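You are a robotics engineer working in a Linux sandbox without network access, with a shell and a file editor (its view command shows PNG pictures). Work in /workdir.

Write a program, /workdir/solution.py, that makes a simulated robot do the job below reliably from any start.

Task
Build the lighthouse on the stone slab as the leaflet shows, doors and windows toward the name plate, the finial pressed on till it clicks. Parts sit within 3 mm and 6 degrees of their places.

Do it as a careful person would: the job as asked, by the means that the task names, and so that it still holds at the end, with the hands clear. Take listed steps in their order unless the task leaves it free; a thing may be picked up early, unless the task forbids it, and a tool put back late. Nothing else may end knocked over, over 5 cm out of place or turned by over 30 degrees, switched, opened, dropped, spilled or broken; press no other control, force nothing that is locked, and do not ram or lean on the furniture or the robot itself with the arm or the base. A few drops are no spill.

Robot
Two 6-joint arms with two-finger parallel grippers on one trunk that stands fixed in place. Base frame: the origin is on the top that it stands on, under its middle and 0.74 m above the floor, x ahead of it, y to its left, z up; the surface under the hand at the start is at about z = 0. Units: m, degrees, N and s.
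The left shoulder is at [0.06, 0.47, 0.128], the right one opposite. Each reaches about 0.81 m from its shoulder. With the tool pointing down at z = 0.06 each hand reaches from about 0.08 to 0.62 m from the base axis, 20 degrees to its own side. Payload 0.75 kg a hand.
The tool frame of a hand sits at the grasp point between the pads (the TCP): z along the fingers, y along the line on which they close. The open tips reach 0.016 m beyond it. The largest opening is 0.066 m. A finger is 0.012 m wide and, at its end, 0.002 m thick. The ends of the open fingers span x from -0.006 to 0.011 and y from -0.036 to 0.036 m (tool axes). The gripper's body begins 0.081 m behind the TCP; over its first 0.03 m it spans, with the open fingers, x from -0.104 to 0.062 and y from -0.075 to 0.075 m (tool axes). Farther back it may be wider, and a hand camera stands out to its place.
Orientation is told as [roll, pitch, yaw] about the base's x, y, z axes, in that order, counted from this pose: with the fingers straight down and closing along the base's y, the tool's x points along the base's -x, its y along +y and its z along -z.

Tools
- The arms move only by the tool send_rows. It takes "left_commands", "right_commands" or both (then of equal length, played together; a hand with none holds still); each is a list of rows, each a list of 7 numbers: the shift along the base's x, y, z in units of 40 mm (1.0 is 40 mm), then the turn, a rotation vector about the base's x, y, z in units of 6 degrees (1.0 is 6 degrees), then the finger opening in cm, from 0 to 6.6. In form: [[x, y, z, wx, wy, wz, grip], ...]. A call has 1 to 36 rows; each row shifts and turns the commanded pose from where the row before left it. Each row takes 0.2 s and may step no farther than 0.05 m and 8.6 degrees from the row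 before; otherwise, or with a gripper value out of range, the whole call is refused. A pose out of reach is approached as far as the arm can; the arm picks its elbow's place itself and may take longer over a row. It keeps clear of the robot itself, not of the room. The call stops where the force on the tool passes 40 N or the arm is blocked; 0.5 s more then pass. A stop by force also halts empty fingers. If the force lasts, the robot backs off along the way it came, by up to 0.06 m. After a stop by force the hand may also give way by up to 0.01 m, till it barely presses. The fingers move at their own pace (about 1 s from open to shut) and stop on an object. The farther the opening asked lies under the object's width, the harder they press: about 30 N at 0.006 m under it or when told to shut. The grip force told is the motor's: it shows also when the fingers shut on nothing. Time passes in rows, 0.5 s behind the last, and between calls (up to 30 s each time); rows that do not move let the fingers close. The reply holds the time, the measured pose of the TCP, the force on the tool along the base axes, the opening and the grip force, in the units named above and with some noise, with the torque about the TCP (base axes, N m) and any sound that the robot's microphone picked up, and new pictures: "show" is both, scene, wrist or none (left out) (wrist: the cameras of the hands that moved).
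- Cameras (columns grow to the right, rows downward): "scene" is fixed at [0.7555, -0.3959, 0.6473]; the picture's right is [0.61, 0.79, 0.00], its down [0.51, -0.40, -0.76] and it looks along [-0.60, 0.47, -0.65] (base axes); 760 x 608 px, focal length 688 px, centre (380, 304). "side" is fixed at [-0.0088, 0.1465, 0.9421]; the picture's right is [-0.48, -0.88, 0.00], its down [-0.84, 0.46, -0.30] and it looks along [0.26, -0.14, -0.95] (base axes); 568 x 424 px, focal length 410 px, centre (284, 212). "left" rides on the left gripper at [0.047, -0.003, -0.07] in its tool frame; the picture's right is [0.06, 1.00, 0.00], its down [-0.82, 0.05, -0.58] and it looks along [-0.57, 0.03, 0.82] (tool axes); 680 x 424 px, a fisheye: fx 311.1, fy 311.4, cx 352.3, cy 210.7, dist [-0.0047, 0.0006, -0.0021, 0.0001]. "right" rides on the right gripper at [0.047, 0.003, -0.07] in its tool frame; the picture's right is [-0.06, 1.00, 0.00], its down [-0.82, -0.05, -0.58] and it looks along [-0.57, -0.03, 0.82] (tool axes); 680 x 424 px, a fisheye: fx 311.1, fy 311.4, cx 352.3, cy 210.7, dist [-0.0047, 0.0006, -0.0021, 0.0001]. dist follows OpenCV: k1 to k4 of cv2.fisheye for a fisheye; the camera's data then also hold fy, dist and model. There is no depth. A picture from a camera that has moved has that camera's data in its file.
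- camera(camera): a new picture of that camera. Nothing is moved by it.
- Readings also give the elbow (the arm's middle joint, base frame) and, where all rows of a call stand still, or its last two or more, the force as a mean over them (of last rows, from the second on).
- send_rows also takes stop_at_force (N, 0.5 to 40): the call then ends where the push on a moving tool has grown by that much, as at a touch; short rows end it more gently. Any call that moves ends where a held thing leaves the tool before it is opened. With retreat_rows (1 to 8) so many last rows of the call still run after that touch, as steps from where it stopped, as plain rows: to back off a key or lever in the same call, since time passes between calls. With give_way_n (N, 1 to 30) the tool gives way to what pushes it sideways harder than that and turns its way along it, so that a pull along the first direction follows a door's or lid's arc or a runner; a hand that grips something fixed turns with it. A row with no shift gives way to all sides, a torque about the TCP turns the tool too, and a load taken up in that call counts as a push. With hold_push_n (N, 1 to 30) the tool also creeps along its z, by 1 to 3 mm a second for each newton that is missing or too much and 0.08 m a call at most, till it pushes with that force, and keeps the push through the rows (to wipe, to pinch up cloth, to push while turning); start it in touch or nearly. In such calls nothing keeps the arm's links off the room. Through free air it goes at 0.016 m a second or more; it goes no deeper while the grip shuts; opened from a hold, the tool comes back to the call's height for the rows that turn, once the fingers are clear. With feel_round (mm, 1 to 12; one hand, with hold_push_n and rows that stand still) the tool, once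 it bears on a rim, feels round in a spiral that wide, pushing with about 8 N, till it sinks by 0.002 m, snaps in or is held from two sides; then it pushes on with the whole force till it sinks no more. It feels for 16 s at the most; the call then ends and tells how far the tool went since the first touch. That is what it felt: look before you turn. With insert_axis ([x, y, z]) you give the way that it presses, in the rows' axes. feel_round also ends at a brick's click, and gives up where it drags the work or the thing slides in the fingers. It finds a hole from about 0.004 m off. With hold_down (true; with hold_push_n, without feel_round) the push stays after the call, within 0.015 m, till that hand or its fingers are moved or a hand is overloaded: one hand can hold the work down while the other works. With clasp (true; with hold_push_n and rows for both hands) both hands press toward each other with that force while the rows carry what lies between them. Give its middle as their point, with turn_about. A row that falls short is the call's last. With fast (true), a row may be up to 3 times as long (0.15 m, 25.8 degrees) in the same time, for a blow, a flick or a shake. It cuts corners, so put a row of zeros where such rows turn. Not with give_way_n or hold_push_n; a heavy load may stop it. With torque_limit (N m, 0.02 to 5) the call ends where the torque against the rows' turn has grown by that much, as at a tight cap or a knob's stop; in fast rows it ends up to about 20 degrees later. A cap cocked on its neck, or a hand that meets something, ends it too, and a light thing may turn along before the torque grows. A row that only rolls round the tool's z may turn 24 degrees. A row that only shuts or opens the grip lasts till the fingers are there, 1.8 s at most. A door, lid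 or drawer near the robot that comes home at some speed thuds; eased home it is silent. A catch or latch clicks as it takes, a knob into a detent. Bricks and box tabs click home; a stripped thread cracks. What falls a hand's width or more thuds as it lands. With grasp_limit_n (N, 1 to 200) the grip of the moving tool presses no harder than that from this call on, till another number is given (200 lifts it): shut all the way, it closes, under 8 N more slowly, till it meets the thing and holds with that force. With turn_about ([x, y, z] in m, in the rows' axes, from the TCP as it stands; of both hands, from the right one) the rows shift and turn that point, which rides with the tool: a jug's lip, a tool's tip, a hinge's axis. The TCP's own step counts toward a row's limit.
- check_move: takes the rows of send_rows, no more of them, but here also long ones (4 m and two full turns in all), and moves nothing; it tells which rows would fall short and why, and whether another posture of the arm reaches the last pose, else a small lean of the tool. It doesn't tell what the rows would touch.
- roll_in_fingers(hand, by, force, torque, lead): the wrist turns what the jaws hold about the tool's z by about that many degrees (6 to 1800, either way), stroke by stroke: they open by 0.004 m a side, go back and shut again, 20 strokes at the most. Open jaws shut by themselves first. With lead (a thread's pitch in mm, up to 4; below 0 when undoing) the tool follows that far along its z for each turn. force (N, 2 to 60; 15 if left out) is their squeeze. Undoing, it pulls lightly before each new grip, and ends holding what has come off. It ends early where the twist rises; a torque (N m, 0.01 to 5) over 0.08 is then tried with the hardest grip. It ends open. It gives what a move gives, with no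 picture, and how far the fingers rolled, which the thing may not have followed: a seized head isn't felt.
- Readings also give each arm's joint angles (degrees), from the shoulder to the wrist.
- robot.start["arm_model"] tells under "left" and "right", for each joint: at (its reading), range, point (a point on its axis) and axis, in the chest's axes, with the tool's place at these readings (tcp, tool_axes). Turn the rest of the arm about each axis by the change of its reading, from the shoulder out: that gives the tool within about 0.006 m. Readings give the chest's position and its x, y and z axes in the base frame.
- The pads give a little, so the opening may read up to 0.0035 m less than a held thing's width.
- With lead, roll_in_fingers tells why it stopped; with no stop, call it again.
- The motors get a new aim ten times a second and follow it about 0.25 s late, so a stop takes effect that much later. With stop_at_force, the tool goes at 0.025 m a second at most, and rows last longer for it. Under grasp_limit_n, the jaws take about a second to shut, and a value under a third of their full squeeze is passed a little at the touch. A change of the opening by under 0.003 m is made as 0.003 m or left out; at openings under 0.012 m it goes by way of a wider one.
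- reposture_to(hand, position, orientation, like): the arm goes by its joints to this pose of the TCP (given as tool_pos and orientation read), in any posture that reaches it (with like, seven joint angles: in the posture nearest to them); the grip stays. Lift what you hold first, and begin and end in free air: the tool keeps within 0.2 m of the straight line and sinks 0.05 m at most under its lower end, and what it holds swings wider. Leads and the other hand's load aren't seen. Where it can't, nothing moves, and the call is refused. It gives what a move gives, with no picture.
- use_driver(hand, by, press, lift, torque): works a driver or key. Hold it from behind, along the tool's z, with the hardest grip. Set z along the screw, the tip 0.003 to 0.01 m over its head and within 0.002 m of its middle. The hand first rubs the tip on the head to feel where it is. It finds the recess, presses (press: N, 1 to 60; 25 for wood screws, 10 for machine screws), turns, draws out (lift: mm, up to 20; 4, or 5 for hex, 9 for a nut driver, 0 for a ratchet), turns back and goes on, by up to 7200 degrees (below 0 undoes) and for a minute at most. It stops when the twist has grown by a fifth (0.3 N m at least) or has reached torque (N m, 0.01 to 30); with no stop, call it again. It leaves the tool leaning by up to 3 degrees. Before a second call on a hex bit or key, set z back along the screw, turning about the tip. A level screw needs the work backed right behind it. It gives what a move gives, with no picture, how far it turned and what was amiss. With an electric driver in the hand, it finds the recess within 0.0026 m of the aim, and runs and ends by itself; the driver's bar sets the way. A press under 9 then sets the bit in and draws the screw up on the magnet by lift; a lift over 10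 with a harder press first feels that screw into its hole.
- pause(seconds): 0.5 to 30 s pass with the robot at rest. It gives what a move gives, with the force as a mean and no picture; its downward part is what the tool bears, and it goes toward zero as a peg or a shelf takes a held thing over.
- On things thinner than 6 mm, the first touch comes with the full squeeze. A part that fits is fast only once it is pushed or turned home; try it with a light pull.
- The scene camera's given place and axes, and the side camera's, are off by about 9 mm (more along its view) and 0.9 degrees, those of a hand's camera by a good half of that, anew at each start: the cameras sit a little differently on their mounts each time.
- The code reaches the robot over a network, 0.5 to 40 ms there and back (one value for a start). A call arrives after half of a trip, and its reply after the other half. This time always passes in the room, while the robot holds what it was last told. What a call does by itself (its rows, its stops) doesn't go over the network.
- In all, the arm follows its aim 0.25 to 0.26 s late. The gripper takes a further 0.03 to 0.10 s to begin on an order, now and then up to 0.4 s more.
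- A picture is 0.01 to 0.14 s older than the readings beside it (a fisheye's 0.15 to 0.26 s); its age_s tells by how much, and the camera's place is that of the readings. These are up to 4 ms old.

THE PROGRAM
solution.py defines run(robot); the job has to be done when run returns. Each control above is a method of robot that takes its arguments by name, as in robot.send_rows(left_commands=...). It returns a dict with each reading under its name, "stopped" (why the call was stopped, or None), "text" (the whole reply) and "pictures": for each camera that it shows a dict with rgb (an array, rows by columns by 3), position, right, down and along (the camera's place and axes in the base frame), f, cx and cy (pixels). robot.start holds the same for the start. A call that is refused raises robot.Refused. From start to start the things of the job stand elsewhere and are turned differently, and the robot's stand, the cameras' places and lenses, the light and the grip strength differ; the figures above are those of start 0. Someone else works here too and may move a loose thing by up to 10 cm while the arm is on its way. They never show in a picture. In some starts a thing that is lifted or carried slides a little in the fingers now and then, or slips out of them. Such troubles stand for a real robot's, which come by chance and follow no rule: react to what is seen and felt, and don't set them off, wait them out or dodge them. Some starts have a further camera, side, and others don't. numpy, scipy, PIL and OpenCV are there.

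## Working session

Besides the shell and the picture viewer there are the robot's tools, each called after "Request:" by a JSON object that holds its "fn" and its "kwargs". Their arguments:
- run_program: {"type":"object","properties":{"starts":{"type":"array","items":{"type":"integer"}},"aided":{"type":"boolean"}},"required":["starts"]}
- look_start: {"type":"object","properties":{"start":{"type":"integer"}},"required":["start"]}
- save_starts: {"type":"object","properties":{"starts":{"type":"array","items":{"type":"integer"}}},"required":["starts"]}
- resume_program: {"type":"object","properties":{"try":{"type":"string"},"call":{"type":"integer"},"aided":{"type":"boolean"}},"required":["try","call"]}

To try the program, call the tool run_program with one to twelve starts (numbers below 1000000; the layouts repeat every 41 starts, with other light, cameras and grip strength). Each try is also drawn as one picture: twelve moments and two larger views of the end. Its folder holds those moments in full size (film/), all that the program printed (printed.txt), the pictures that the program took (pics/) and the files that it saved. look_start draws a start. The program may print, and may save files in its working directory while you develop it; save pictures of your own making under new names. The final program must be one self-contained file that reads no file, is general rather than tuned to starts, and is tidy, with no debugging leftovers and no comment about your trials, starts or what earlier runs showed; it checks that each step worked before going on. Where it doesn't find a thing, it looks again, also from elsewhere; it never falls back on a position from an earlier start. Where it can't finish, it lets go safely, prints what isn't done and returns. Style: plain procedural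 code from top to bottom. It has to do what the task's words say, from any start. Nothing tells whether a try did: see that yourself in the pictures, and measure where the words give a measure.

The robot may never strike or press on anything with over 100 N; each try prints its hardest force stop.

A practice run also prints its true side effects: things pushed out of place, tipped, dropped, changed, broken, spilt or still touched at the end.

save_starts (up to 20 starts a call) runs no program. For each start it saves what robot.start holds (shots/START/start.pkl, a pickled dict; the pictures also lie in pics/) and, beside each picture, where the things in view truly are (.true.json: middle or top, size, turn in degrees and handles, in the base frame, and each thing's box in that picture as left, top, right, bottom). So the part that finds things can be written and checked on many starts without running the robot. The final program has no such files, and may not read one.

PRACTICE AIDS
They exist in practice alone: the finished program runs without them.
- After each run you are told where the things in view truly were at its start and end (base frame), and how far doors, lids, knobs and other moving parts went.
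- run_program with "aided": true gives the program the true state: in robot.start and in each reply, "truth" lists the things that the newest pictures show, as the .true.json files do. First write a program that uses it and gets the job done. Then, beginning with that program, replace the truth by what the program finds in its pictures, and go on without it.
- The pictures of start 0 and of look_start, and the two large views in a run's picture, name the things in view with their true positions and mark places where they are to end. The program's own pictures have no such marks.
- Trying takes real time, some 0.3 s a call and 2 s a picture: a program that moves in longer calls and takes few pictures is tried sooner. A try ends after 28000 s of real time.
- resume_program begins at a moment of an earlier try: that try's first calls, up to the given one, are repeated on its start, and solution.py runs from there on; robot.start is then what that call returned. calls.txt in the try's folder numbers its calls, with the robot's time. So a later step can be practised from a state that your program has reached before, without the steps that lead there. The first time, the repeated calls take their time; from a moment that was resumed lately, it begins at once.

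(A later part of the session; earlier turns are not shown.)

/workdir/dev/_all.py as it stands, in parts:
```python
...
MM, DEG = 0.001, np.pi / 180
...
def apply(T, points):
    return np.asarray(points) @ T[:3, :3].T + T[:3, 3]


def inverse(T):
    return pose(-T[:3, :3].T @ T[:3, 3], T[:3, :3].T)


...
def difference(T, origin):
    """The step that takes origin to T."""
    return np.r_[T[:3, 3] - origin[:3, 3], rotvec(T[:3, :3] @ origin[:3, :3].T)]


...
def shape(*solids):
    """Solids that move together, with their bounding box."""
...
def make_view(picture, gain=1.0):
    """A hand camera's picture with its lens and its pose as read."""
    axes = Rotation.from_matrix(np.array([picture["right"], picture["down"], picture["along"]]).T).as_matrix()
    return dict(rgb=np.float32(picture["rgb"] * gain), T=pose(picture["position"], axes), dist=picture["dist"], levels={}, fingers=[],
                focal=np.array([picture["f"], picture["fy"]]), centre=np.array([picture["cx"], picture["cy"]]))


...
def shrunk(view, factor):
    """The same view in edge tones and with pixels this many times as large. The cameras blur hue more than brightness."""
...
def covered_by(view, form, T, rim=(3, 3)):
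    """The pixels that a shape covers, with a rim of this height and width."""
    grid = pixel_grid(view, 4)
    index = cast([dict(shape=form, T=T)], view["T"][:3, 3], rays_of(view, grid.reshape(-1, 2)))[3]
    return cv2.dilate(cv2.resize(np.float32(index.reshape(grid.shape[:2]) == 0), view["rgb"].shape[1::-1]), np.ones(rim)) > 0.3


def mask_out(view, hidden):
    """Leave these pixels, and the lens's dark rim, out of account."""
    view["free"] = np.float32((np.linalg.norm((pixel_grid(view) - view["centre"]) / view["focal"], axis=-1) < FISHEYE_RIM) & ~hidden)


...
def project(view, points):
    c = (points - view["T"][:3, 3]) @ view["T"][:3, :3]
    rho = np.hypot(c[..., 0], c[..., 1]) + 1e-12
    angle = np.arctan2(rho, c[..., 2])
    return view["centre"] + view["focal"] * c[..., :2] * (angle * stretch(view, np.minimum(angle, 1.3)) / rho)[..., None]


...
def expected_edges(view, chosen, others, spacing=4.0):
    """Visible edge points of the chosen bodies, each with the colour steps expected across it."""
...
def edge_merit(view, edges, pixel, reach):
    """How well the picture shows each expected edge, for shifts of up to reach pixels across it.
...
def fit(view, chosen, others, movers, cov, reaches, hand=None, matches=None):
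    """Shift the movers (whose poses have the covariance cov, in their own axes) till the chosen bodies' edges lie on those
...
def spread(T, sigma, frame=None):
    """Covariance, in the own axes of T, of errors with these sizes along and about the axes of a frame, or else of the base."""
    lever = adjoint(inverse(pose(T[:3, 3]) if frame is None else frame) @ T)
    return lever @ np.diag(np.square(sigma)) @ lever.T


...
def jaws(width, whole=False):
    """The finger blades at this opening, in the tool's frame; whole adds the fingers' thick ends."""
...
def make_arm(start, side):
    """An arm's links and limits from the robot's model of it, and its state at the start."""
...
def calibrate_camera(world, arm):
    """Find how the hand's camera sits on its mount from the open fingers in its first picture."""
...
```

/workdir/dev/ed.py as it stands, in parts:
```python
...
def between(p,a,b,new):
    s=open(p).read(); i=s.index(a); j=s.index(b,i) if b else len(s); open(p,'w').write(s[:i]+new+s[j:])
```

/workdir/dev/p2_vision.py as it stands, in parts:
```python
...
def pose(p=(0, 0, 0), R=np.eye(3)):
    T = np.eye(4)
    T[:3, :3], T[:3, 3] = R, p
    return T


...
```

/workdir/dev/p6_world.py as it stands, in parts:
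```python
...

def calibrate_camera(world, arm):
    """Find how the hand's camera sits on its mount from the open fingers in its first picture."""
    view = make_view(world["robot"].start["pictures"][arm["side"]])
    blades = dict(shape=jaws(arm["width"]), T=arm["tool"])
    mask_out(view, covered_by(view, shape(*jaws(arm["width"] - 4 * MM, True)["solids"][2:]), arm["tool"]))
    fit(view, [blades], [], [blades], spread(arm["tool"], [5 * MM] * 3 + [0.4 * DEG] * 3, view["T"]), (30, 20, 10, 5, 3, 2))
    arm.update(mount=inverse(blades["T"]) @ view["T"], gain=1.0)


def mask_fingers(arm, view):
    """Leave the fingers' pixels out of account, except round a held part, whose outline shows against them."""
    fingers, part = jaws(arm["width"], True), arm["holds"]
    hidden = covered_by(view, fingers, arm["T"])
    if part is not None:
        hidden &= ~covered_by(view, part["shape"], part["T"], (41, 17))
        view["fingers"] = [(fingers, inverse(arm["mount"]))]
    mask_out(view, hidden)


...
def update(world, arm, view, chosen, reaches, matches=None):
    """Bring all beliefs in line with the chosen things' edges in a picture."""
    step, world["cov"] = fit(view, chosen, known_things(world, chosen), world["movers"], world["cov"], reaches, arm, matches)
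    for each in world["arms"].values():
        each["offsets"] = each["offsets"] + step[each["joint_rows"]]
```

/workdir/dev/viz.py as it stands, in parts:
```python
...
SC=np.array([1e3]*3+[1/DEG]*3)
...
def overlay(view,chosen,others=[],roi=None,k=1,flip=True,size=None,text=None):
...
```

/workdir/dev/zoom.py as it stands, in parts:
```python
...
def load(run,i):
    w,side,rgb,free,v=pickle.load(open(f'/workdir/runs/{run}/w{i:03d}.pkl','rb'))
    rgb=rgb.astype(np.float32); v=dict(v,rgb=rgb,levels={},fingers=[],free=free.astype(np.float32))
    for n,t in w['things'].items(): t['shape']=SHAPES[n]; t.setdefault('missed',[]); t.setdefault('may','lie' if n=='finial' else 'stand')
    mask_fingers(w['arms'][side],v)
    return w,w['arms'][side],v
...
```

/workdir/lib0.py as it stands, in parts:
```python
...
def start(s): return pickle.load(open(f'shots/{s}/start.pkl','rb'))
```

Request:
{"fn": "save_starts", "kwargs": {"starts": [11619,11205,11412,11536,12033,12116,60,61,62,63,64,65,66,67,68,69,70,71,72,73]}}

```text
shots/11619: start.pkl, pics/000_scene.true.json, pics/000_right.true.json, pics/000_left.true.json, pics/000_side.true.json
shots/11205: start.pkl, pics/000_scene.true.json, pics/000_right.true.json, pics/000_left.true.json, pics/000_side.true.json
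shots/11412: start.pkl, pics/000_scene.true.json, pics/000_right.true.json, pics/000_left.true.json, pics/000_side.true.json
shots/11536: start.pkl, pics/000_scene.true.json, pics/000_right.true.json, pics/000_left.true.json, pics/000_side.true.json
shots/12033: start.pkl, pics/000_scene.true.json, pics/000_right.true.json, pics/000_left.true.json, pics/000_side.true.json
shots/12116: start.pkl, pics/000_scene.true.json, pics/000_right.true.json, pics/000_left.true.json, pics/000_side.true.json
shots/60: start.pkl, pics/000_scene.true.json, pics/000_right.true.json, pics/000_left.true.json, pics/000_side.true.json
shots/61: start.pkl, pics/000_scene.true.json, pics/000_right.true.json, pics/000_left.true.json, pics/000_side.true.json
shots/62: start.pkl, pics/000_scene.true.json, pics/000_right.true.json, pics/000_left.true.json, pics/000_side.true.json
shots/63: start.pkl, pics/000_scene.true.json, pics/000_right.true.json, pics/000_left.true.json, pics/000_side.true.json
shots/64: start.pkl, pics/000_scene.true.json, pics/000_right.true.json, pics/000_left.true.json, pics/000_side.true.json
shots/65: start.pkl, pics/000_scene.true.json, pics/000_right.true.json, pics/000_left.true.json, pics/000_side.true.json
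shots/66: start.pkl, pics/000_scene.true.json, pics/000_right.true.json, pics/000_left.true.json, pics/000_side.true.json
shots/67: start.pkl, pics/000_scene.true.json, pics/000_right.true.json, pics/000_left.true.json, pics/000_side.true.json
shots/68: start.pkl, pics/000_scene.true.json, pics/000_right.true.json, pics/000_left.true.json, pics/000_side.true.json
shots/69: start.pkl, pics/000_scene.true.json, pics/000_right.true.json, pics/000_left.true.json, pics/000_side.true.json
shots/70: start.pkl, pics/000_scene.true.json, pics/000_right.true.json, pics/000_left.true.json, pics/000_side.true.json
shots/71: start.pkl, pics/000_scene.true.json, pics/000_right.true.json, pics/000_left.true.json, pics/000_side.true.json
shots/72: start.pkl, pics/000_scene.true.json, pics/000_right.true.json, pics/000_left.true.json, pics/000_side.true.json
shots/73: start.pkl, pics/000_scene.true.json, pics/000_right.true.json, pics/000_left.true.json, pics/000_side.true.json
```

```bash
cd /workdir && cat > dev/t_cal.py <<'E'
from viz import *
import os, types
out=[]
for s in sorted(map(int,os.listdir('/workdir/shots'))):
    st=pickle.load(open(f'/workdir/shots/{s}/start.pkl','rb'))
    w=dict(robot=types.SimpleNamespace(start=st))
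    for side in ('left','right'):
        arm=make_arm(st,side); calibrate_camera(w,arm)
        view=make_view(st['pictures'][side]); given=inverse(arm['tool'])@view['T']
        bl=dict(shape=jaws(arm['width']),T=view['T']@inverse(arm['mount']))
        mask_out(view, covered_by(view, shape(*jaws(arm["width"] - 4 * MM, True)["solids"][2:]), arm["tool"]))
        fit(view,[bl],[],[bl],np.eye(6)*1e-12,(2,))
        d=difference(arm['mount'],given)*SC
        out.append((s,side,d,bl['support'],bl['edges'],given[:3,3]*1e3))
D=np.array([o[2] for o in out]); print(len(D),'mean',D.mean(0),'sd',D.std(0))
for o in sorted(out,key=lambda o:o[3])[:14]: print(o[0],o[1],o[2],round(o[3],2),o[4],o[5])
print(np.percentile([o[3]*100 for o in out],[5,25,50,75,95]))
for o in sorted(out,key=lambda o:-np.linalg.norm(o[2][:3]))[:8]: print(o[0],o[1],o[2],round(o[3],2),o[4],o[5])
E
cd dev && export OMP_NUM_THREADS=1 && time python3 t_cal.py
```

```text
160 mean [-0.8  1.  -0.6 -0.  -0.   0. ] sd [4.4 3.  5.5 0.2 0.2 0.3]
64 left [-6.8 -0.9 -1.9 -0.  -0.   0. ] 0.19 105 [ 48.8  -3.  -69.1]
9 right [-11.6   2.    6.7   0.2  -0.1  -0. ] 0.3 99 [ 49.    1.1 -69.1]
11205 right [ 4.6 -4.2 -8.8  0.1  0.2  0.2] 0.5 100 [ 47.8   1.5 -70. ]
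37 left [-5.8  2.   1.3 -0.   0.1 -0.3] 0.53 101 [ 46.7  -3.  -70.4]
18 left [-2.8  0.9 -3.9  0.2 -0.   0.1] 0.53 105 [ 47.   -2.9 -70.4]
26 right [ 4.6 -0.4 -5.7  0.  -0.1  0.4] 0.54 94 [ 47.7   1.  -70.3]
25 left [-8.6 -1.5  5.6  0.  -0.2  0. ] 0.55 98 [ 47.   -3.2 -70.7]
66 left [-4.4 -2.1 -9.  -0.1 -0.2  0.3] 0.56 115 [ 48.1  -3.2 -69.6]
19 left [-5.2  3.8 -5.6 -0.1  0.  -0.3] 0.56 110 [ 47.9  -2.9 -70. ]
24 right [-1.   5.6 -0.7 -0.1 -0.2  0.3] 0.57 97 [ 47.8   1.1 -70.1]
30 left [-1.6 -1.7 -5.9  0.2 -0.   0.1] 0.57 106 [ 46.9  -2.9 -70.5]
52 left [-2.2  1.4 -1.4 -0.2  0.1 -0.1] 0.57 101 [ 46.8  -3.1 -70.5]
71 left [-1.6  0.2 -2.7 -0.   0.  -0.3] 0.57 101 [ 46.9  -3.  -70.6]
12 right [-4.1  3.1  4.5 -0.1 -0.1  0.5] 0.59 95 [ 47.8   1.  -69.9]
[56.4 63.1 66.8 70.7 74.3]
11412 right [  8.5   2.8 -14.2  -0.1   0.2   0.2] 0.69 107 [ 45.5   1.  -66.3]
11619 right [  8.4   5.4 -13.   -0.2  -0.2   0.2] 0.63 105 [ 45.6   0.9 -67.2]
59 right [-11.7   2.6  10.4  -0.2   0.3   0.1] 0.6 94 [ 47.3   1.2 -69.9]
42 left [  6.    0.4 -14.4  -0.2   0.2  -0.4] 0.6 112 [ 45.2  -3.1 -68.4]
10 right [  6.1   0.7 -13.2  -0.1  -0.2   0.4] 0.65 109 [ 46.6   0.8 -68.6]
70 right [-2.7  2.8 13.9 -0.3  0.3  0.2] 0.65 61 [ 47.7   1.  -70.2]
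63 right [  7.    3.9 -11.8   0.3  -0.1  -0.3] 0.65 105 [ 47.3   1.2 -69.1]
5 right [ 6.7  7.1 -9.6  0.1  0.2  0. ] 0.69 100 [ 47.4   1.2 -70.2]
real	0m29.543s
user	0m25.779s
sys	0m2.419s
```

```bash
cd /workdir && cat > dev/t_cal2.py <<'E'
from viz import *
import os, types
ims=[]
for a in sys.argv[1:]:
    s,side=a.split(':')
    st=pickle.load(open(f'/workdir/shots/{s}/start.pkl','rb'))
    w=dict(robot=types.SimpleNamespace(start=st))
    arm=make_arm(st,side); calibrate_camera(w,arm)
    view=make_view(st['pictures'][side]); given=inverse(arm['tool'])@view['T']
    bl=dict(shape=jaws(arm['width']),T=view['T']@inverse(arm['mount']))
    p=st['pictures'][side]
    print(a,arm['width'],{k:p[k] for k in p if k not in('rgb','position','right','down','along')}, arm['mount'][:3,3]*1e3)
    ims.append(overlay(view,[bl],k=1,text=a))
cv2.imwrite('/workdir/v/a.jpg',np.vstack([np.hstack(ims[i:i+2]) for i in range(0,len(ims),2)]),[1,92])
E
cd dev && python3 t_cal2.py 11619:right 11412:right 64:left 9:right
```

```text
11619:right 0.066 {'f': 311.1, 'cx': 352.3, 'cy': 210.7, 'fy': 311.4, 'dist': array([-0.,  0., -0.,  0.]), 'model': 'fisheye', 'age_s': 0.172} [ 54.    6.4 -80.2]Traceback (most recent call last):
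  File "/workdir/dev/t_cal2.py", line 13, in <module>
    ims.append(overlay(view,[bl],k=1,text=a))
               ~~~~~~~^^^^^^^^^^^^^^^^^^^^^^
  File "/workdir/dev/viz.py", line 25, in overlay
    e=matched_edges(view,chosen,others,2)
  File "/workdir/dev/_all.py", line 350, in matched_edges
    view, reach = shrunk(view, factor), reach // factor
                  ~~~~~~^^^^^^^^^^^^^^
  File "/workdir/dev/_all.py", line 228, in shrunk
    for image in (np.float32(view["rgb"] @ OPPONENT), view["free"]))
                                                      ~~~~^^^^^^^^
KeyError: 'free'
```

View /workdir/v/a.jpg

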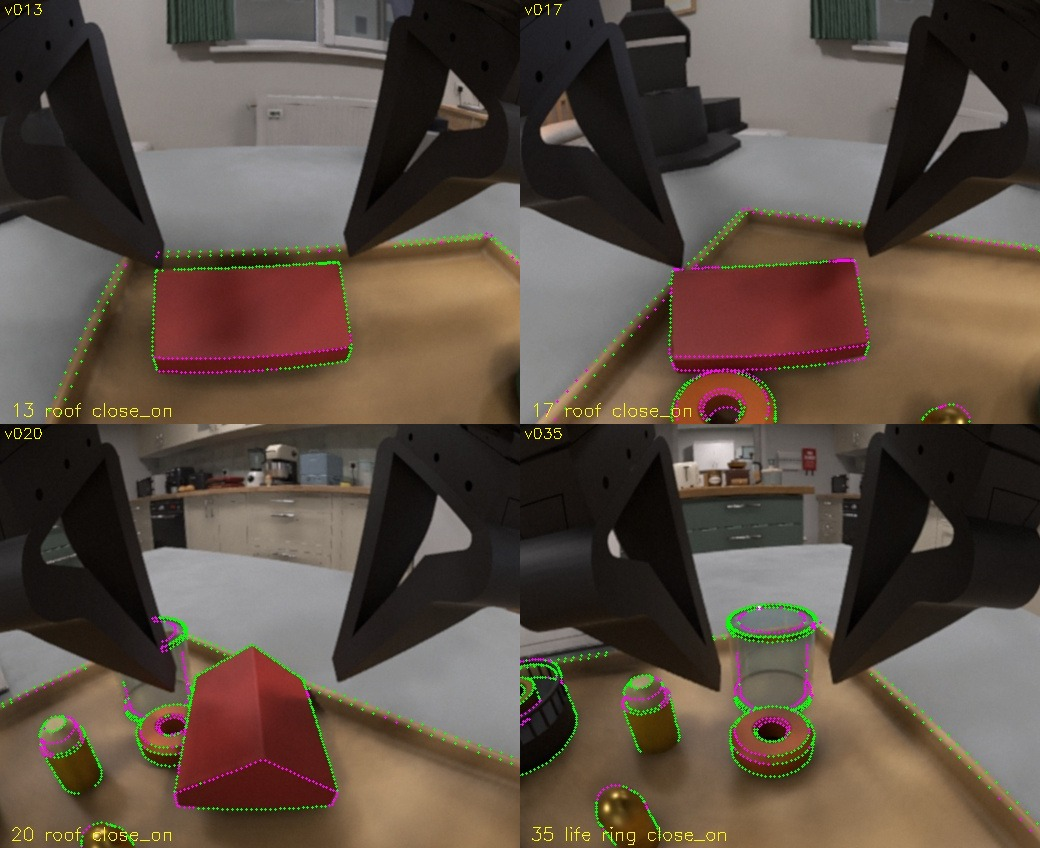

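```bash
cd /workdir/dev && sed -i "s/^    p=st\['pictures'\]\[side\]/    p=st['pictures'][side]; mask_out(view, covered_by(view, shape(*jaws(arm['width'] - 4 * MM, True)['solids'][2:]), arm['tool']))/" t_cal2.py && python3 t_cal2.py 11619:right 11412:right 64:left 9:right; cat zoom.py | head -30; sed -n 185,251p p2_vision.py
```

```text
11619:right 0.066 {'f': 311.1, 'cx': 352.3, 'cy': 210.7, 'fy': 311.4, 'dist': array([-0.,  0., -0.,  0.]), 'model': 'fisheye', 'age_s': 0.172} [ 54.    6.4 -80.2]
11412:right 0.066 {'f': 311.1, 'cx': 352.3, 'cy': 210.7, 'fy': 311.4, 'dist': array([-0.,  0., -0.,  0.]), 'model': 'fisheye', 'age_s': 0.165} [ 54.    3.9 -80.5]
64:left 0.0661 {'f': 311.1, 'cx': 352.3, 'cy': 210.7, 'fy': 311.4, 'dist': array([-0.,  0., -0.,  0.]), 'model': 'fisheye', 'age_s': 0.197} [ 42.1  -3.9 -71. ]
9:right 0.0659 {'f': 311.1, 'cx': 352.3, 'cy': 210.7, 'fy': 311.4, 'dist': array([-0.,  0., -0.,  0.]), 'model': 'fisheye', 'age_s': 0.259} [ 37.4   3.1 -62.4]
from viz import *
def load(run,i):
    w,side,rgb,free,v=pickle.load(open(f'/workdir/runs/{run}/w{i:03d}.pkl','rb'))
    rgb=rgb.astype(np.float32); v=dict(v,rgb=rgb,levels={},fingers=[],free=free.astype(np.float32))
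    for n,t in w['things'].items(): t['shape']=SHAPES[n]; t.setdefault('missed',[]); t.setdefault('may','lie' if n=='finial' else 'stand')
    mask_fingers(w['arms'][side],v)
    return w,w['arms'][side],v
if __name__=='__main__':
    ims=[]; size=int(sys.argv[1]); name=sys.argv[2]
    for a in sys.argv[3:]:
        run,idx=a.split(':')
        for i in map(int,idx.split(',')):
            w,arm,v=load(run,i); track(w,arm,v); roi=roi_of(v,w['things'][name],size=size)
            ims+=[overlay(v,[],roi=roi,size=260,text=str(i)),overlay(v,[t for t in known_things(w) if t['name']!='leaflet'],roi=roi,size=260)]
    mont(ims,6,'/workdir/v/a.jpg')


def edge_tones(colour, soft_light):
    """Opponent colours as log brightness and two measures of hue that shade doesn't change."""
    return np.float32(np.concatenate([np.log(colour[..., :1] + 12), 1.4 * colour[..., 1:] / (soft_light[..., None] + 12)], -1))


def shrunk(view, factor):
    """The same view in edge tones and with pixels this many times as large. The cameras blur hue more than brightness."""
    if factor not in view["levels"]:
        colour, free = (cv2.resize(image, None, fx=1 / factor, fy=1 / factor, interpolation=cv2.INTER_AREA)
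                        for image in (np.float32(view["rgb"] @ OPPONENT), view["free"]))
        bleed = 0.8 / factor
        view["levels"][factor] = dict(tones=edge_tones(colour, cv2.GaussianBlur(colour[..., 0], (0, 0), bleed)), free=free, bleed=bleed)
    return dict(view, **view["levels"][factor], focal=view["focal"] / factor, centre=(view["centre"] + 0.5) / factor - 0.5)


def pixel_grid(view, step=1):
    height, width = view["rgb"].shape[:2]
    return np.stack(np.meshgrid(np.arange(0, width, step), np.arange(0, height, step)), -1) + (step - 1) / 2


def covered_by(view, form, T, rim=(3, 3)):
    """The pixels that a shape covers, with a rim of this height and width."""
    grid = pixel_grid(view, 4)
    index = cast([dict(shape=form, T=T)], view["T"][:3, 3], rays_of(view, grid.reshape(-1, 2)))[3]
    return cv2.dilate(cv2.resize(np.float32(index.reshape(grid.shape[:2]) == 0), view["rgb"].shape[1::-1]), np.ones(rim)) > 0.3


def mask_out(view, hidden):
    """Leave these pixels, and the lens's dark rim, out of account."""
    view["free"] = np.float32((np.linalg.norm((pixel_grid(view) - view["centre"]) / view["focal"], axis=-1) < FISHEYE_RIM) & ~hidden)


def stretch(view, angle):
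    return 1 + sum(k * angle ** (2 * i + 2) for i, k in enumerate(view["dist"]))


def project(view, points):
    c = (points - view["T"][:3, 3]) @ view["T"][:3, :3]
    rho = np.hypot(c[..., 0], c[..., 1]) + 1e-12
    angle = np.arctan2(rho, c[..., 2])
    return view["centre"] + view["focal"] * c[..., :2] * (angle * stretch(view, np.minimum(angle, 1.3)) / rho)[..., None]


def rays_of(view, pixels):
    m = (pixels - view["centre"]) / view["focal"]
    rho = np.linalg.norm(m, axis=-1, keepdims=True) + 1e-12
    angle = rho / stretch(view, rho / stretch(view, rho))
    return np.concatenate([m / rho * np.sin(angle), np.cos(angle)], -1) @ view["T"][:3, :3].T


def sample(image, pixels, border=cv2.BORDER_REPLICATE):
    """Interpolated values of an image at an array of pixels."""
    flat = pixels.reshape(-1, 2).astype(np.float32)
    grid = np.resize(flat, (len(flat) // 1024 + 1, 1024, 2)) if len(flat) else np.zeros((1, 1, 2), np.float32)
    values = cv2.remap(image, grid, None, cv2.INTER_LINEAR, borderMode=border)
    return values.reshape(-1, *image.shape[2:])[:len(flat)].reshape(*pixels.shape[:-1], *image.shape[2:])


def in_sight(view, pixels):
    return sample(view["free"], pixels, cv2.BORDER_CONSTANT) > 0.99


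def shade(paint, normal):
    """The colour that a surface is expected to show under light from above; polished brass looks alike all round."""
    return COLOURS[paint] * np.where(paint[..., None] == PAINTS.index("mirror"), 1, 0.57 + 0.43 * normal[..., 2:].clip(-0.4))
```

View /workdir/v/a.jpg

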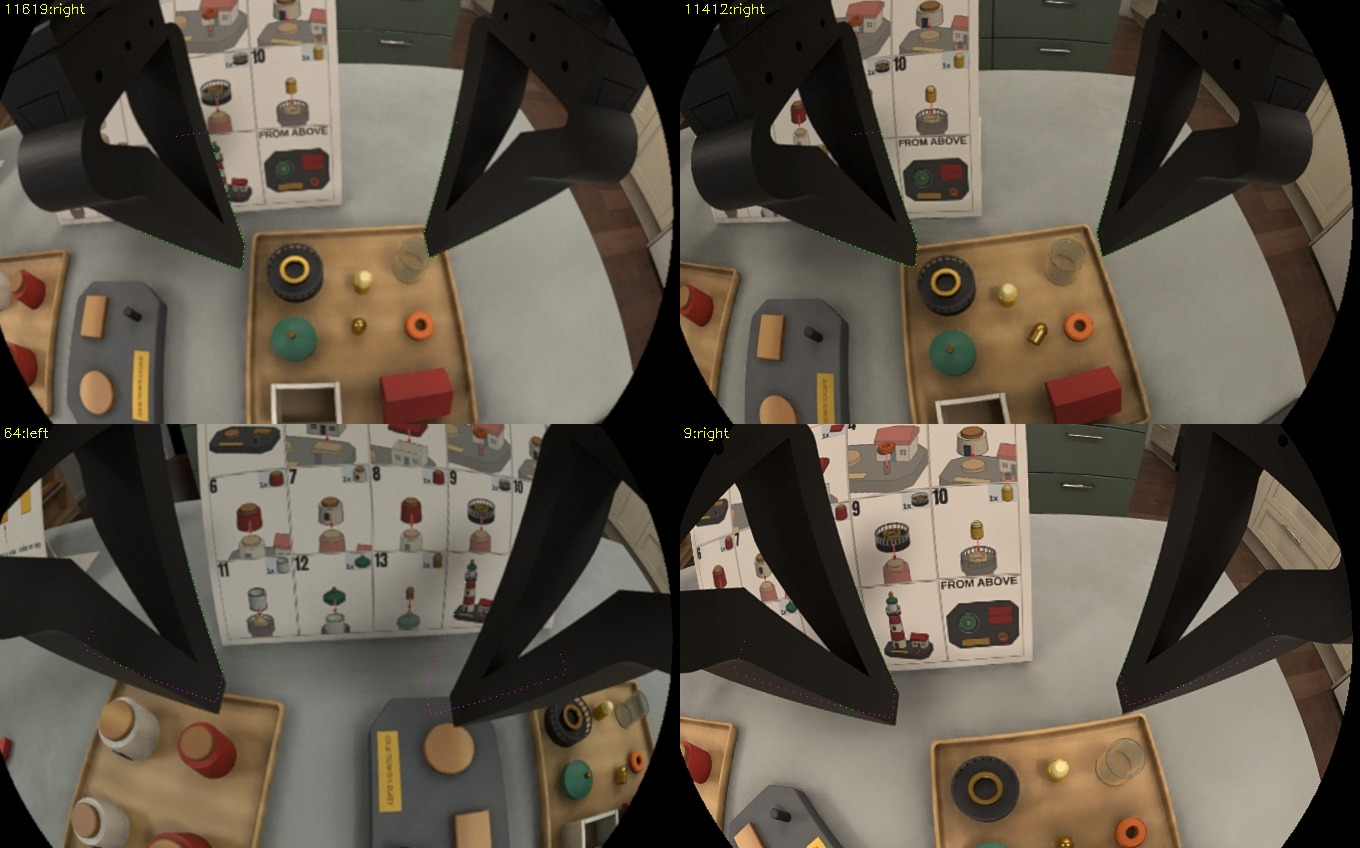

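```bash
cd /workdir/dev && cat > t_x.py <<'E'
from zoom import *
import os
for run in sorted(os.listdir('/workdir/runs')):
    if run[:3] in('032','031','030','028','027') and os.path.exists(f'/workdir/runs/{run}/w003.pkl'):
        w=pickle.load(open(f'/workdir/runs/{run}/w003.pkl','rb'))[0]
        print(run,[a['mount'][:3,3]*1e3 for a in w['arms'].values()])
E
python3 t_x.py
```

```text
027_start1013 [array([ 45.3,   0.4, -58.3]), array([ 36.9,  -0.3, -61.6])]
027_start12 [array([ 50.6,  -3.1, -82. ]), array([ 43.7,   4. , -65.4])]
027_start2014 [array([ 53.6,  -3.8, -80. ]), array([ 43.5,   4. , -70.7])]
027_start3028 [array([ 49.9,   0.2, -71.9]), array([ 43.5,   3.3, -69.7])]
027_start4 [array([ 48.3,  -1.5, -64.9]), array([ 41.4,   0.7, -58.8])]
027_start4021 [array([ 48.3,  -1.8, -73.3]), array([ 41.7,   2.1, -69.9])]
027_start5019 [array([ 48.6,  -2.8, -75.7]), array([ 42.4,   4.5, -65.6])]
027_start6020 [array([ 44.2,   2.3, -74.8]), array([ 44.8,  -0.9, -71. ])]
028_start1013 [array([ 45.3,   0.4, -58.3]), array([ 36.9,  -0.3, -61.6])]
028_start12 [array([ 50.6,  -3.1, -82. ]), array([ 43.7,   4. , -65.4])]
030_start101 [array([ 43.3,  -2.3, -67.7]), array([ 44.3,   4.7, -72.4])]
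030_start7023 [array([ 50.9,  -2.1, -71.9]), array([ 49.5,   1.9, -74.7])]
030_start8031 [array([ 50.1,  -2.3, -76.7]), array([ 53.2,   1.8, -74. ])]
030_start9015 [array([ 43.4,  -1.8, -61.8]), array([ 50.6,   6.9, -72.4])]
031_start101 [array([ 43.3,  -2.3, -67.7]), array([ 44.3,   4.7, -72.4])]
031_start11329 [array([ 46. ,   0.3, -71.6]), array([ 52.2,   4.1, -80.5])]
031_start12903 [array([ 42.4,  -1.8, -62.9]), array([ 45.9,  -0.9, -68.6])]
031_start7023 [array([ 50.9,  -2.1, -71.9]), array([ 49.5,   1.9, -74.7])]
032_start11205 [array([ 45.5,  -2.3, -69.3]), array([ 52.5,  -2.7, -78.8])]
032_start11412 [array([ 50.7,   0. , -75.1]), array([ 54. ,   3.9, -80.5])]
032_start11536 [array([ 51.4,   0.7, -74.5]), array([ 47.9,   3.9, -72. ])]
032_start11619 [array([ 40.4,  -1.7, -69.2]), array([ 51. ,   2.1, -71. ])]
032_start12033 [array([ 44.1,   0.8, -72. ]), array([ 46.7,   0.2, -69.1])]
032_start12116 [array([ 42.5,  -3.2, -71.9]), array([ 43.5,  10.9, -66. ])]
```

```bash
cd /workdir/dev && cat ed.py; sed -n 172,185p p2_vision.py; python3 - <<'E'
from ed import *
s=open('p6_world.py').read()
a=s.index('def calibrate_camera'); b=s.index('def mask_fingers')
s=s[:a]+'''def calibrate_camera(arm, picture):
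    """Find how the hand's camera sits on its mount from the open fingers in a picture. The best fit so far is kept."""
    for shift in [(x, y, z) for x, y in ((0, 0), (-4, -3), (4, -3), (0, 5)) for z in (0, -8, 8, -16, 16)]:
        view = make_view(picture)
        blades = dict(shape=jaws(arm["width"]), T=pose(view["T"][:3, :3] @ shift * MM) @ arm["tool"])
        mask_out(view, covered_by(view, shape(*jaws(arm["width"] - 4 * MM, True)["solids"][2:]), blades["T"]))
        fit(view, [blades], [], [blades], spread(blades["T"], [5 * MM] * 3 + [0.4 * DEG] * 3, view["T"]), (20, 10, 5, 3, 2))
        if blades["support"] > arm["mount_support"]:
            arm.update(mount=inverse(blades["T"]) @ view["T"], mount_support=blades["support"])
        LOG.append((shift,blades["support"],(inverse(blades["T"]) @ view["T"])[:3,3]*1e3,blades["edges"]))
LOG=[]


'''+s[b:]
open('p6_world.py','w').write(s)
E
cat > t_cal.py <<'E'
from viz import *
import os, types, _all
out=[]
L=sorted(map(int,os.listdir('/workdir/shots')))[int(sys.argv[1])::2]
for s in L:
    st=pickle.load(open(f'/workdir/shots/{s}/start.pkl','rb'))
    for side in ('left','right'):
        arm=make_arm(st,side); arm['mount_support']=0; _all.LOG.clear(); calibrate_camera(arm,st['pictures'][side])
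        out.append((s,side,arm['mount'],arm['mount_support'],list(_all.LOG)))
pickle.dump(out,open(f'/tmp/cal{sys.argv[1]}.pkl','wb'))
E
export OMP_NUM_THREADS=1; python3 -c "import viz"; time (python3 t_cal.py 0 & python3 t_cal.py 1; wait)
cat > t_x.py <<'E'
from viz import *
out=sum((pickle.load(open(f'/tmp/cal{k}.pkl','rb')) for k in (0,1)),[])
rows=[]
for s,side,M,sup,log in out:
    good=[l for l in log if np.linalg.norm(l[2]-M[:3,3]*1e3)<1.5]; bad=[l for l in log if np.linalg.norm(l[2]-M[:3,3]*1e3)>=1.5]
    rows.append((len(good),s,side,round(sup,2),round(max([l[1] for l in bad]+[0]),2),np.std([l[2] for l in good],0),sum(l[0][:2]==(0,0) for l in good),M[:3,3]*1e3))
for r in sorted(rows,key=lambda r:r[0])[:8]: print(*r)
print()
for r in sorted(rows,key=lambda r:r[3]-r[4])[:8]: print(*r)
print()
for r in sorted(rows,key=lambda r:r[3])[:5]: print(*r)
print(min(r[6] for r in rows))
E
python3 t_x.py
```

```text
def sub(p,*pairs):
    s=open(p).read()
    for a,b in pairs:
        assert s.count(a)==1,(p,a,s.count(a)); s=s.replace(a,b)
    open(p,'w').write(s)
def between(p,a,b,new):
    s=open(p).read(); i=s.index(a); j=s.index(b,i) if b else len(s); open(p,'w').write(s[:i]+new+s[j:])
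        n = int(np.linalg.norm(b - a) / spacing + 0.6)
        points.append(a + np.outer((np.arange(n) + 0.5) / max(n, 1), b - a))
        tangents.append(np.tile(unit(b - a), (n, 1)))
    return np.vstack(points), np.vstack(tangents)


# ---------------------------------------------------------------- cameras

def make_view(picture, gain=1.0):
    """A hand camera's picture with its lens and its pose as read."""
    axes = Rotation.from_matrix(np.array([picture["right"], picture["down"], picture["along"]]).T).as_matrix()
    return dict(rgb=np.float32(picture["rgb"] * gain), T=pose(picture["position"], axes), dist=picture["dist"], levels={}, fingers=[],
                focal=np.array([picture["f"], picture["fy"]]), centre=np.array([picture["cx"], picture["cy"]]))

3 64 left 0.58 0.37 [0.  0.1 0. ] 0 [ 35.    1.1 -64.5]
3 9 right 0.7 0.53 [0. 0. 0.] 0 [ 36.5   3.  -67. ]
3 12116 right 0.68 0.53 [0. 0. 0.] 1 [ 43.4  10.9 -66. ]
6 2 right 0.64 0.43 [0.  0.1 0. ] 2 [ 38.5   6.4 -62.3]
6 66 left 0.59 0.44 [0.  0.1 0. ] 0 [ 43.8  -5.3 -78.6]
6 59 right 0.69 0.48 [0.  0.1 0. ] 2 [ 35.6   3.8 -59.5]
6 61 right 0.72 0.56 [0.1 0.  0.1] 2 [ 50.2  10.9 -69.2]
6 73 left 0.64 0.46 [0.  0.1 0. ] 2 [ 41.7  -8.4 -71.3]

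9 50 right 0.7 0.59 [0.1 0.1 0. ] 3 [ 49.5   5.8 -77.6]
9 66 right 0.66 0.55 [0. 0. 0.] 4 [ 41.5   0.6 -65.4]
10 65 right 0.63 0.52 [0.1 0.1 0.1] 2 [ 51.8   6.6 -75.5]
12 26 right 0.56 0.45 [0.1 0.1 0.1] 3 [ 52.2   0.7 -76.2]
10 10 right 0.68 0.55 [0.  0.1 0.1] 3 [ 52.8   1.3 -82. ]
10 37 right 0.67 0.54 [0. 0. 0.] 4 [ 43.1   2.4 -69.4]
13 52 left 0.59 0.45 [0.1 0.2 0.1] 4 [ 44.5  -1.6 -72. ]
12 24 left 0.66 0.52 [0.1 0.1 0.1] 3 [ 46.7   2.6 -65.9]

10 11205 right 0.52 0.34 [0.1 0.1 0.1] 2 [ 52.4  -2.7 -78.9]
14 18 left 0.54 0.38 [0.1 0.2 0.1] 5 [ 44.2  -1.9 -74.3]
10 37 left 0.55 0.36 [0.  0.1 0. ] 3 [ 40.8  -0.9 -69.1]
12 26 right 0.56 0.45 [0.1 0.1 0.1] 3 [ 52.2   0.7 -76.2]
12 30 left 0.58 0.4 [0.1 0.2 0.1] 4 [ 45.2  -4.7 -76.5]
0
real	2m26.107s
user	4m34.878s
sys	0m5.940s
```

```bash
cd /workdir/dev && cp /tmp/cal0.pkl /tmp/calref0.pkl && cp /tmp/cal1.pkl /tmp/calref1.pkl && python3 - <<'E'
from ed import *
between('p6_world.py','def calibrate_camera','def mask_fingers','''def calibrate_camera(arm, picture):
    """Find how the hand's camera sits on its mount from the open fingers in a picture. The best fit so far is kept."""
    view, blades = make_view(picture), dict(shape=jaws(arm["width"]), T=arm["tool"])
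    mask_out(view, covered_by(view, shape(*jaws(arm["width"] - 4 * MM, True)["solids"][2:]), arm["tool"]))
    coarse, shifts = shrunk(view, 3), np.mgrid[-12:13:1.5, -12:13:1.5, -24:25:3].reshape(3, -1).T @ view["T"][:3, :3].T * MM
    edges = expected_edges(coarse, [blades], [], 3.0)
    merit = edge_merit(coarse, edges, project(coarse, apply(blades["T"], edges["local"]) + shifts[:, None]), 1)[1]
    for shift in shifts[np.argsort(-merit.max(-1).sum(-1))[:8]]:
        view, blades["T"] = make_view(picture), pose(shift) @ arm["tool"]
        mask_out(view, covered_by(view, shape(*jaws(arm["width"] - 4 * MM, True)["solids"][2:]), blades["T"]))
        fit(view, [blades], [], [blades], spread(blades["T"], [5 * MM] * 3 + [0.4 * DEG] * 3, view["T"]), (10, 5, 3, 2))
        if blades["support"] > arm["mount_support"]:
            arm.update(mount=inverse(blades["T"]) @ view["T"], mount_support=blades["support"])
        LOG.append(((0,0,0),blades["support"],(inverse(blades["T"]) @ view["T"])[:3,3]*1e3,blades["edges"]))
LOG=[]


''')
E
export OMP_NUM_THREADS=1; python3 -c "import viz"; time (python3 t_cal.py 0 & python3 t_cal.py 1; wait)
cat >> t_x.py <<'E'
ref=sum((pickle.load(open(f'/tmp/calref{k}.pkl','rb')) for k in (0,1)),[])
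d=[(np.linalg.norm((a[2]-b[2])[:3,3])*1e3,a[0],a[1],a[3],b[3]) for a,b in zip(out,ref)]
print(sorted(d)[-4:])
E
python3 t_x.py
```

```text
6 18 right 0.7 0.51 [0. 0. 0.] 6 [ 43.6   4.3 -73.9]
6 22 right 0.65 0.49 [0.  0.1 0. ] 6 [ 45.5   3.9 -73.8]
6 26 right 0.56 0.46 [0.  0.  0.1] 6 [ 52.4   0.6 -76.1]
6 50 right 0.7 0.59 [0. 0. 0.] 6 [ 49.6   5.8 -77.6]
6 39 right 0.69 0.53 [0. 0. 0.] 6 [ 46.9   3.1 -74.3]
6 12116 right 0.72 0.54 [0. 0. 0.] 6 [ 43.4  11.  -66. ]
7 2 right 0.65 0.48 [0.1 0.  0.1] 7 [ 38.5   6.4 -62.2]
7 10 right 0.69 0.59 [0. 0. 0.] 7 [ 52.8   1.5 -81.9]

7 10 right 0.69 0.59 [0. 0. 0.] 7 [ 52.8   1.5 -81.9]
7 66 right 0.66 0.56 [0. 0. 0.] 7 [ 41.5   0.6 -65.4]
6 26 right 0.56 0.46 [0.  0.  0.1] 6 [ 52.4   0.6 -76.1]
6 50 right 0.7 0.59 [0. 0. 0.] 6 [ 49.6   5.8 -77.6]
7 46 right 0.69 0.56 [0. 0. 0.] 7 [ 47.5   0.2 -73.2]
7 35 right 0.69 0.56 [0. 0. 0.] 7 [ 44.3   0.6 -69.9]
7 40 right 0.66 0.53 [0. 0. 0.] 7 [ 45.2  -0.8 -65.2]
7 24 right 0.6 0.46 [0.  0.1 0. ] 7 [ 46.8   6.9 -70.8]

8 11205 right 0.52 0 [0.  0.1 0.1] 8 [ 52.5  -2.8 -78.9]
6 26 right 0.56 0.46 [0.  0.  0.1] 6 [ 52.4   0.6 -76.1]
8 18 left 0.57 0 [0. 0. 0.] 8 [ 44.1  -2.1 -74.4]
8 30 left 0.59 0 [0.  0.1 0. ] 8 [ 45.1  -4.7 -76.6]
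8 37 left 0.59 0 [0. 0. 0.] 8 [ 40.8  -0.8 -69.1]
6
[(np.float64(0.3932303680697132), 68, 'right', np.float64(0.7382426210408584), np.float64(0.7374033850862051)), (np.float64(0.40537564795292824), 0, 'left', np.float64(0.6647688050892865), np.float64(0.6672171457346009)), (np.float64(0.4629770366337677), 22, 'left', np.float64(0.6369359940784636), np.float64(0.6687896681982044)), (np.float64(0.5676125364774129), 41, 'left', np.float64(0.6538000572327598), np.float64(0.6346362303806697))]
real	2m1.311s
user	3m29.894s
sys	0m22.755s
```

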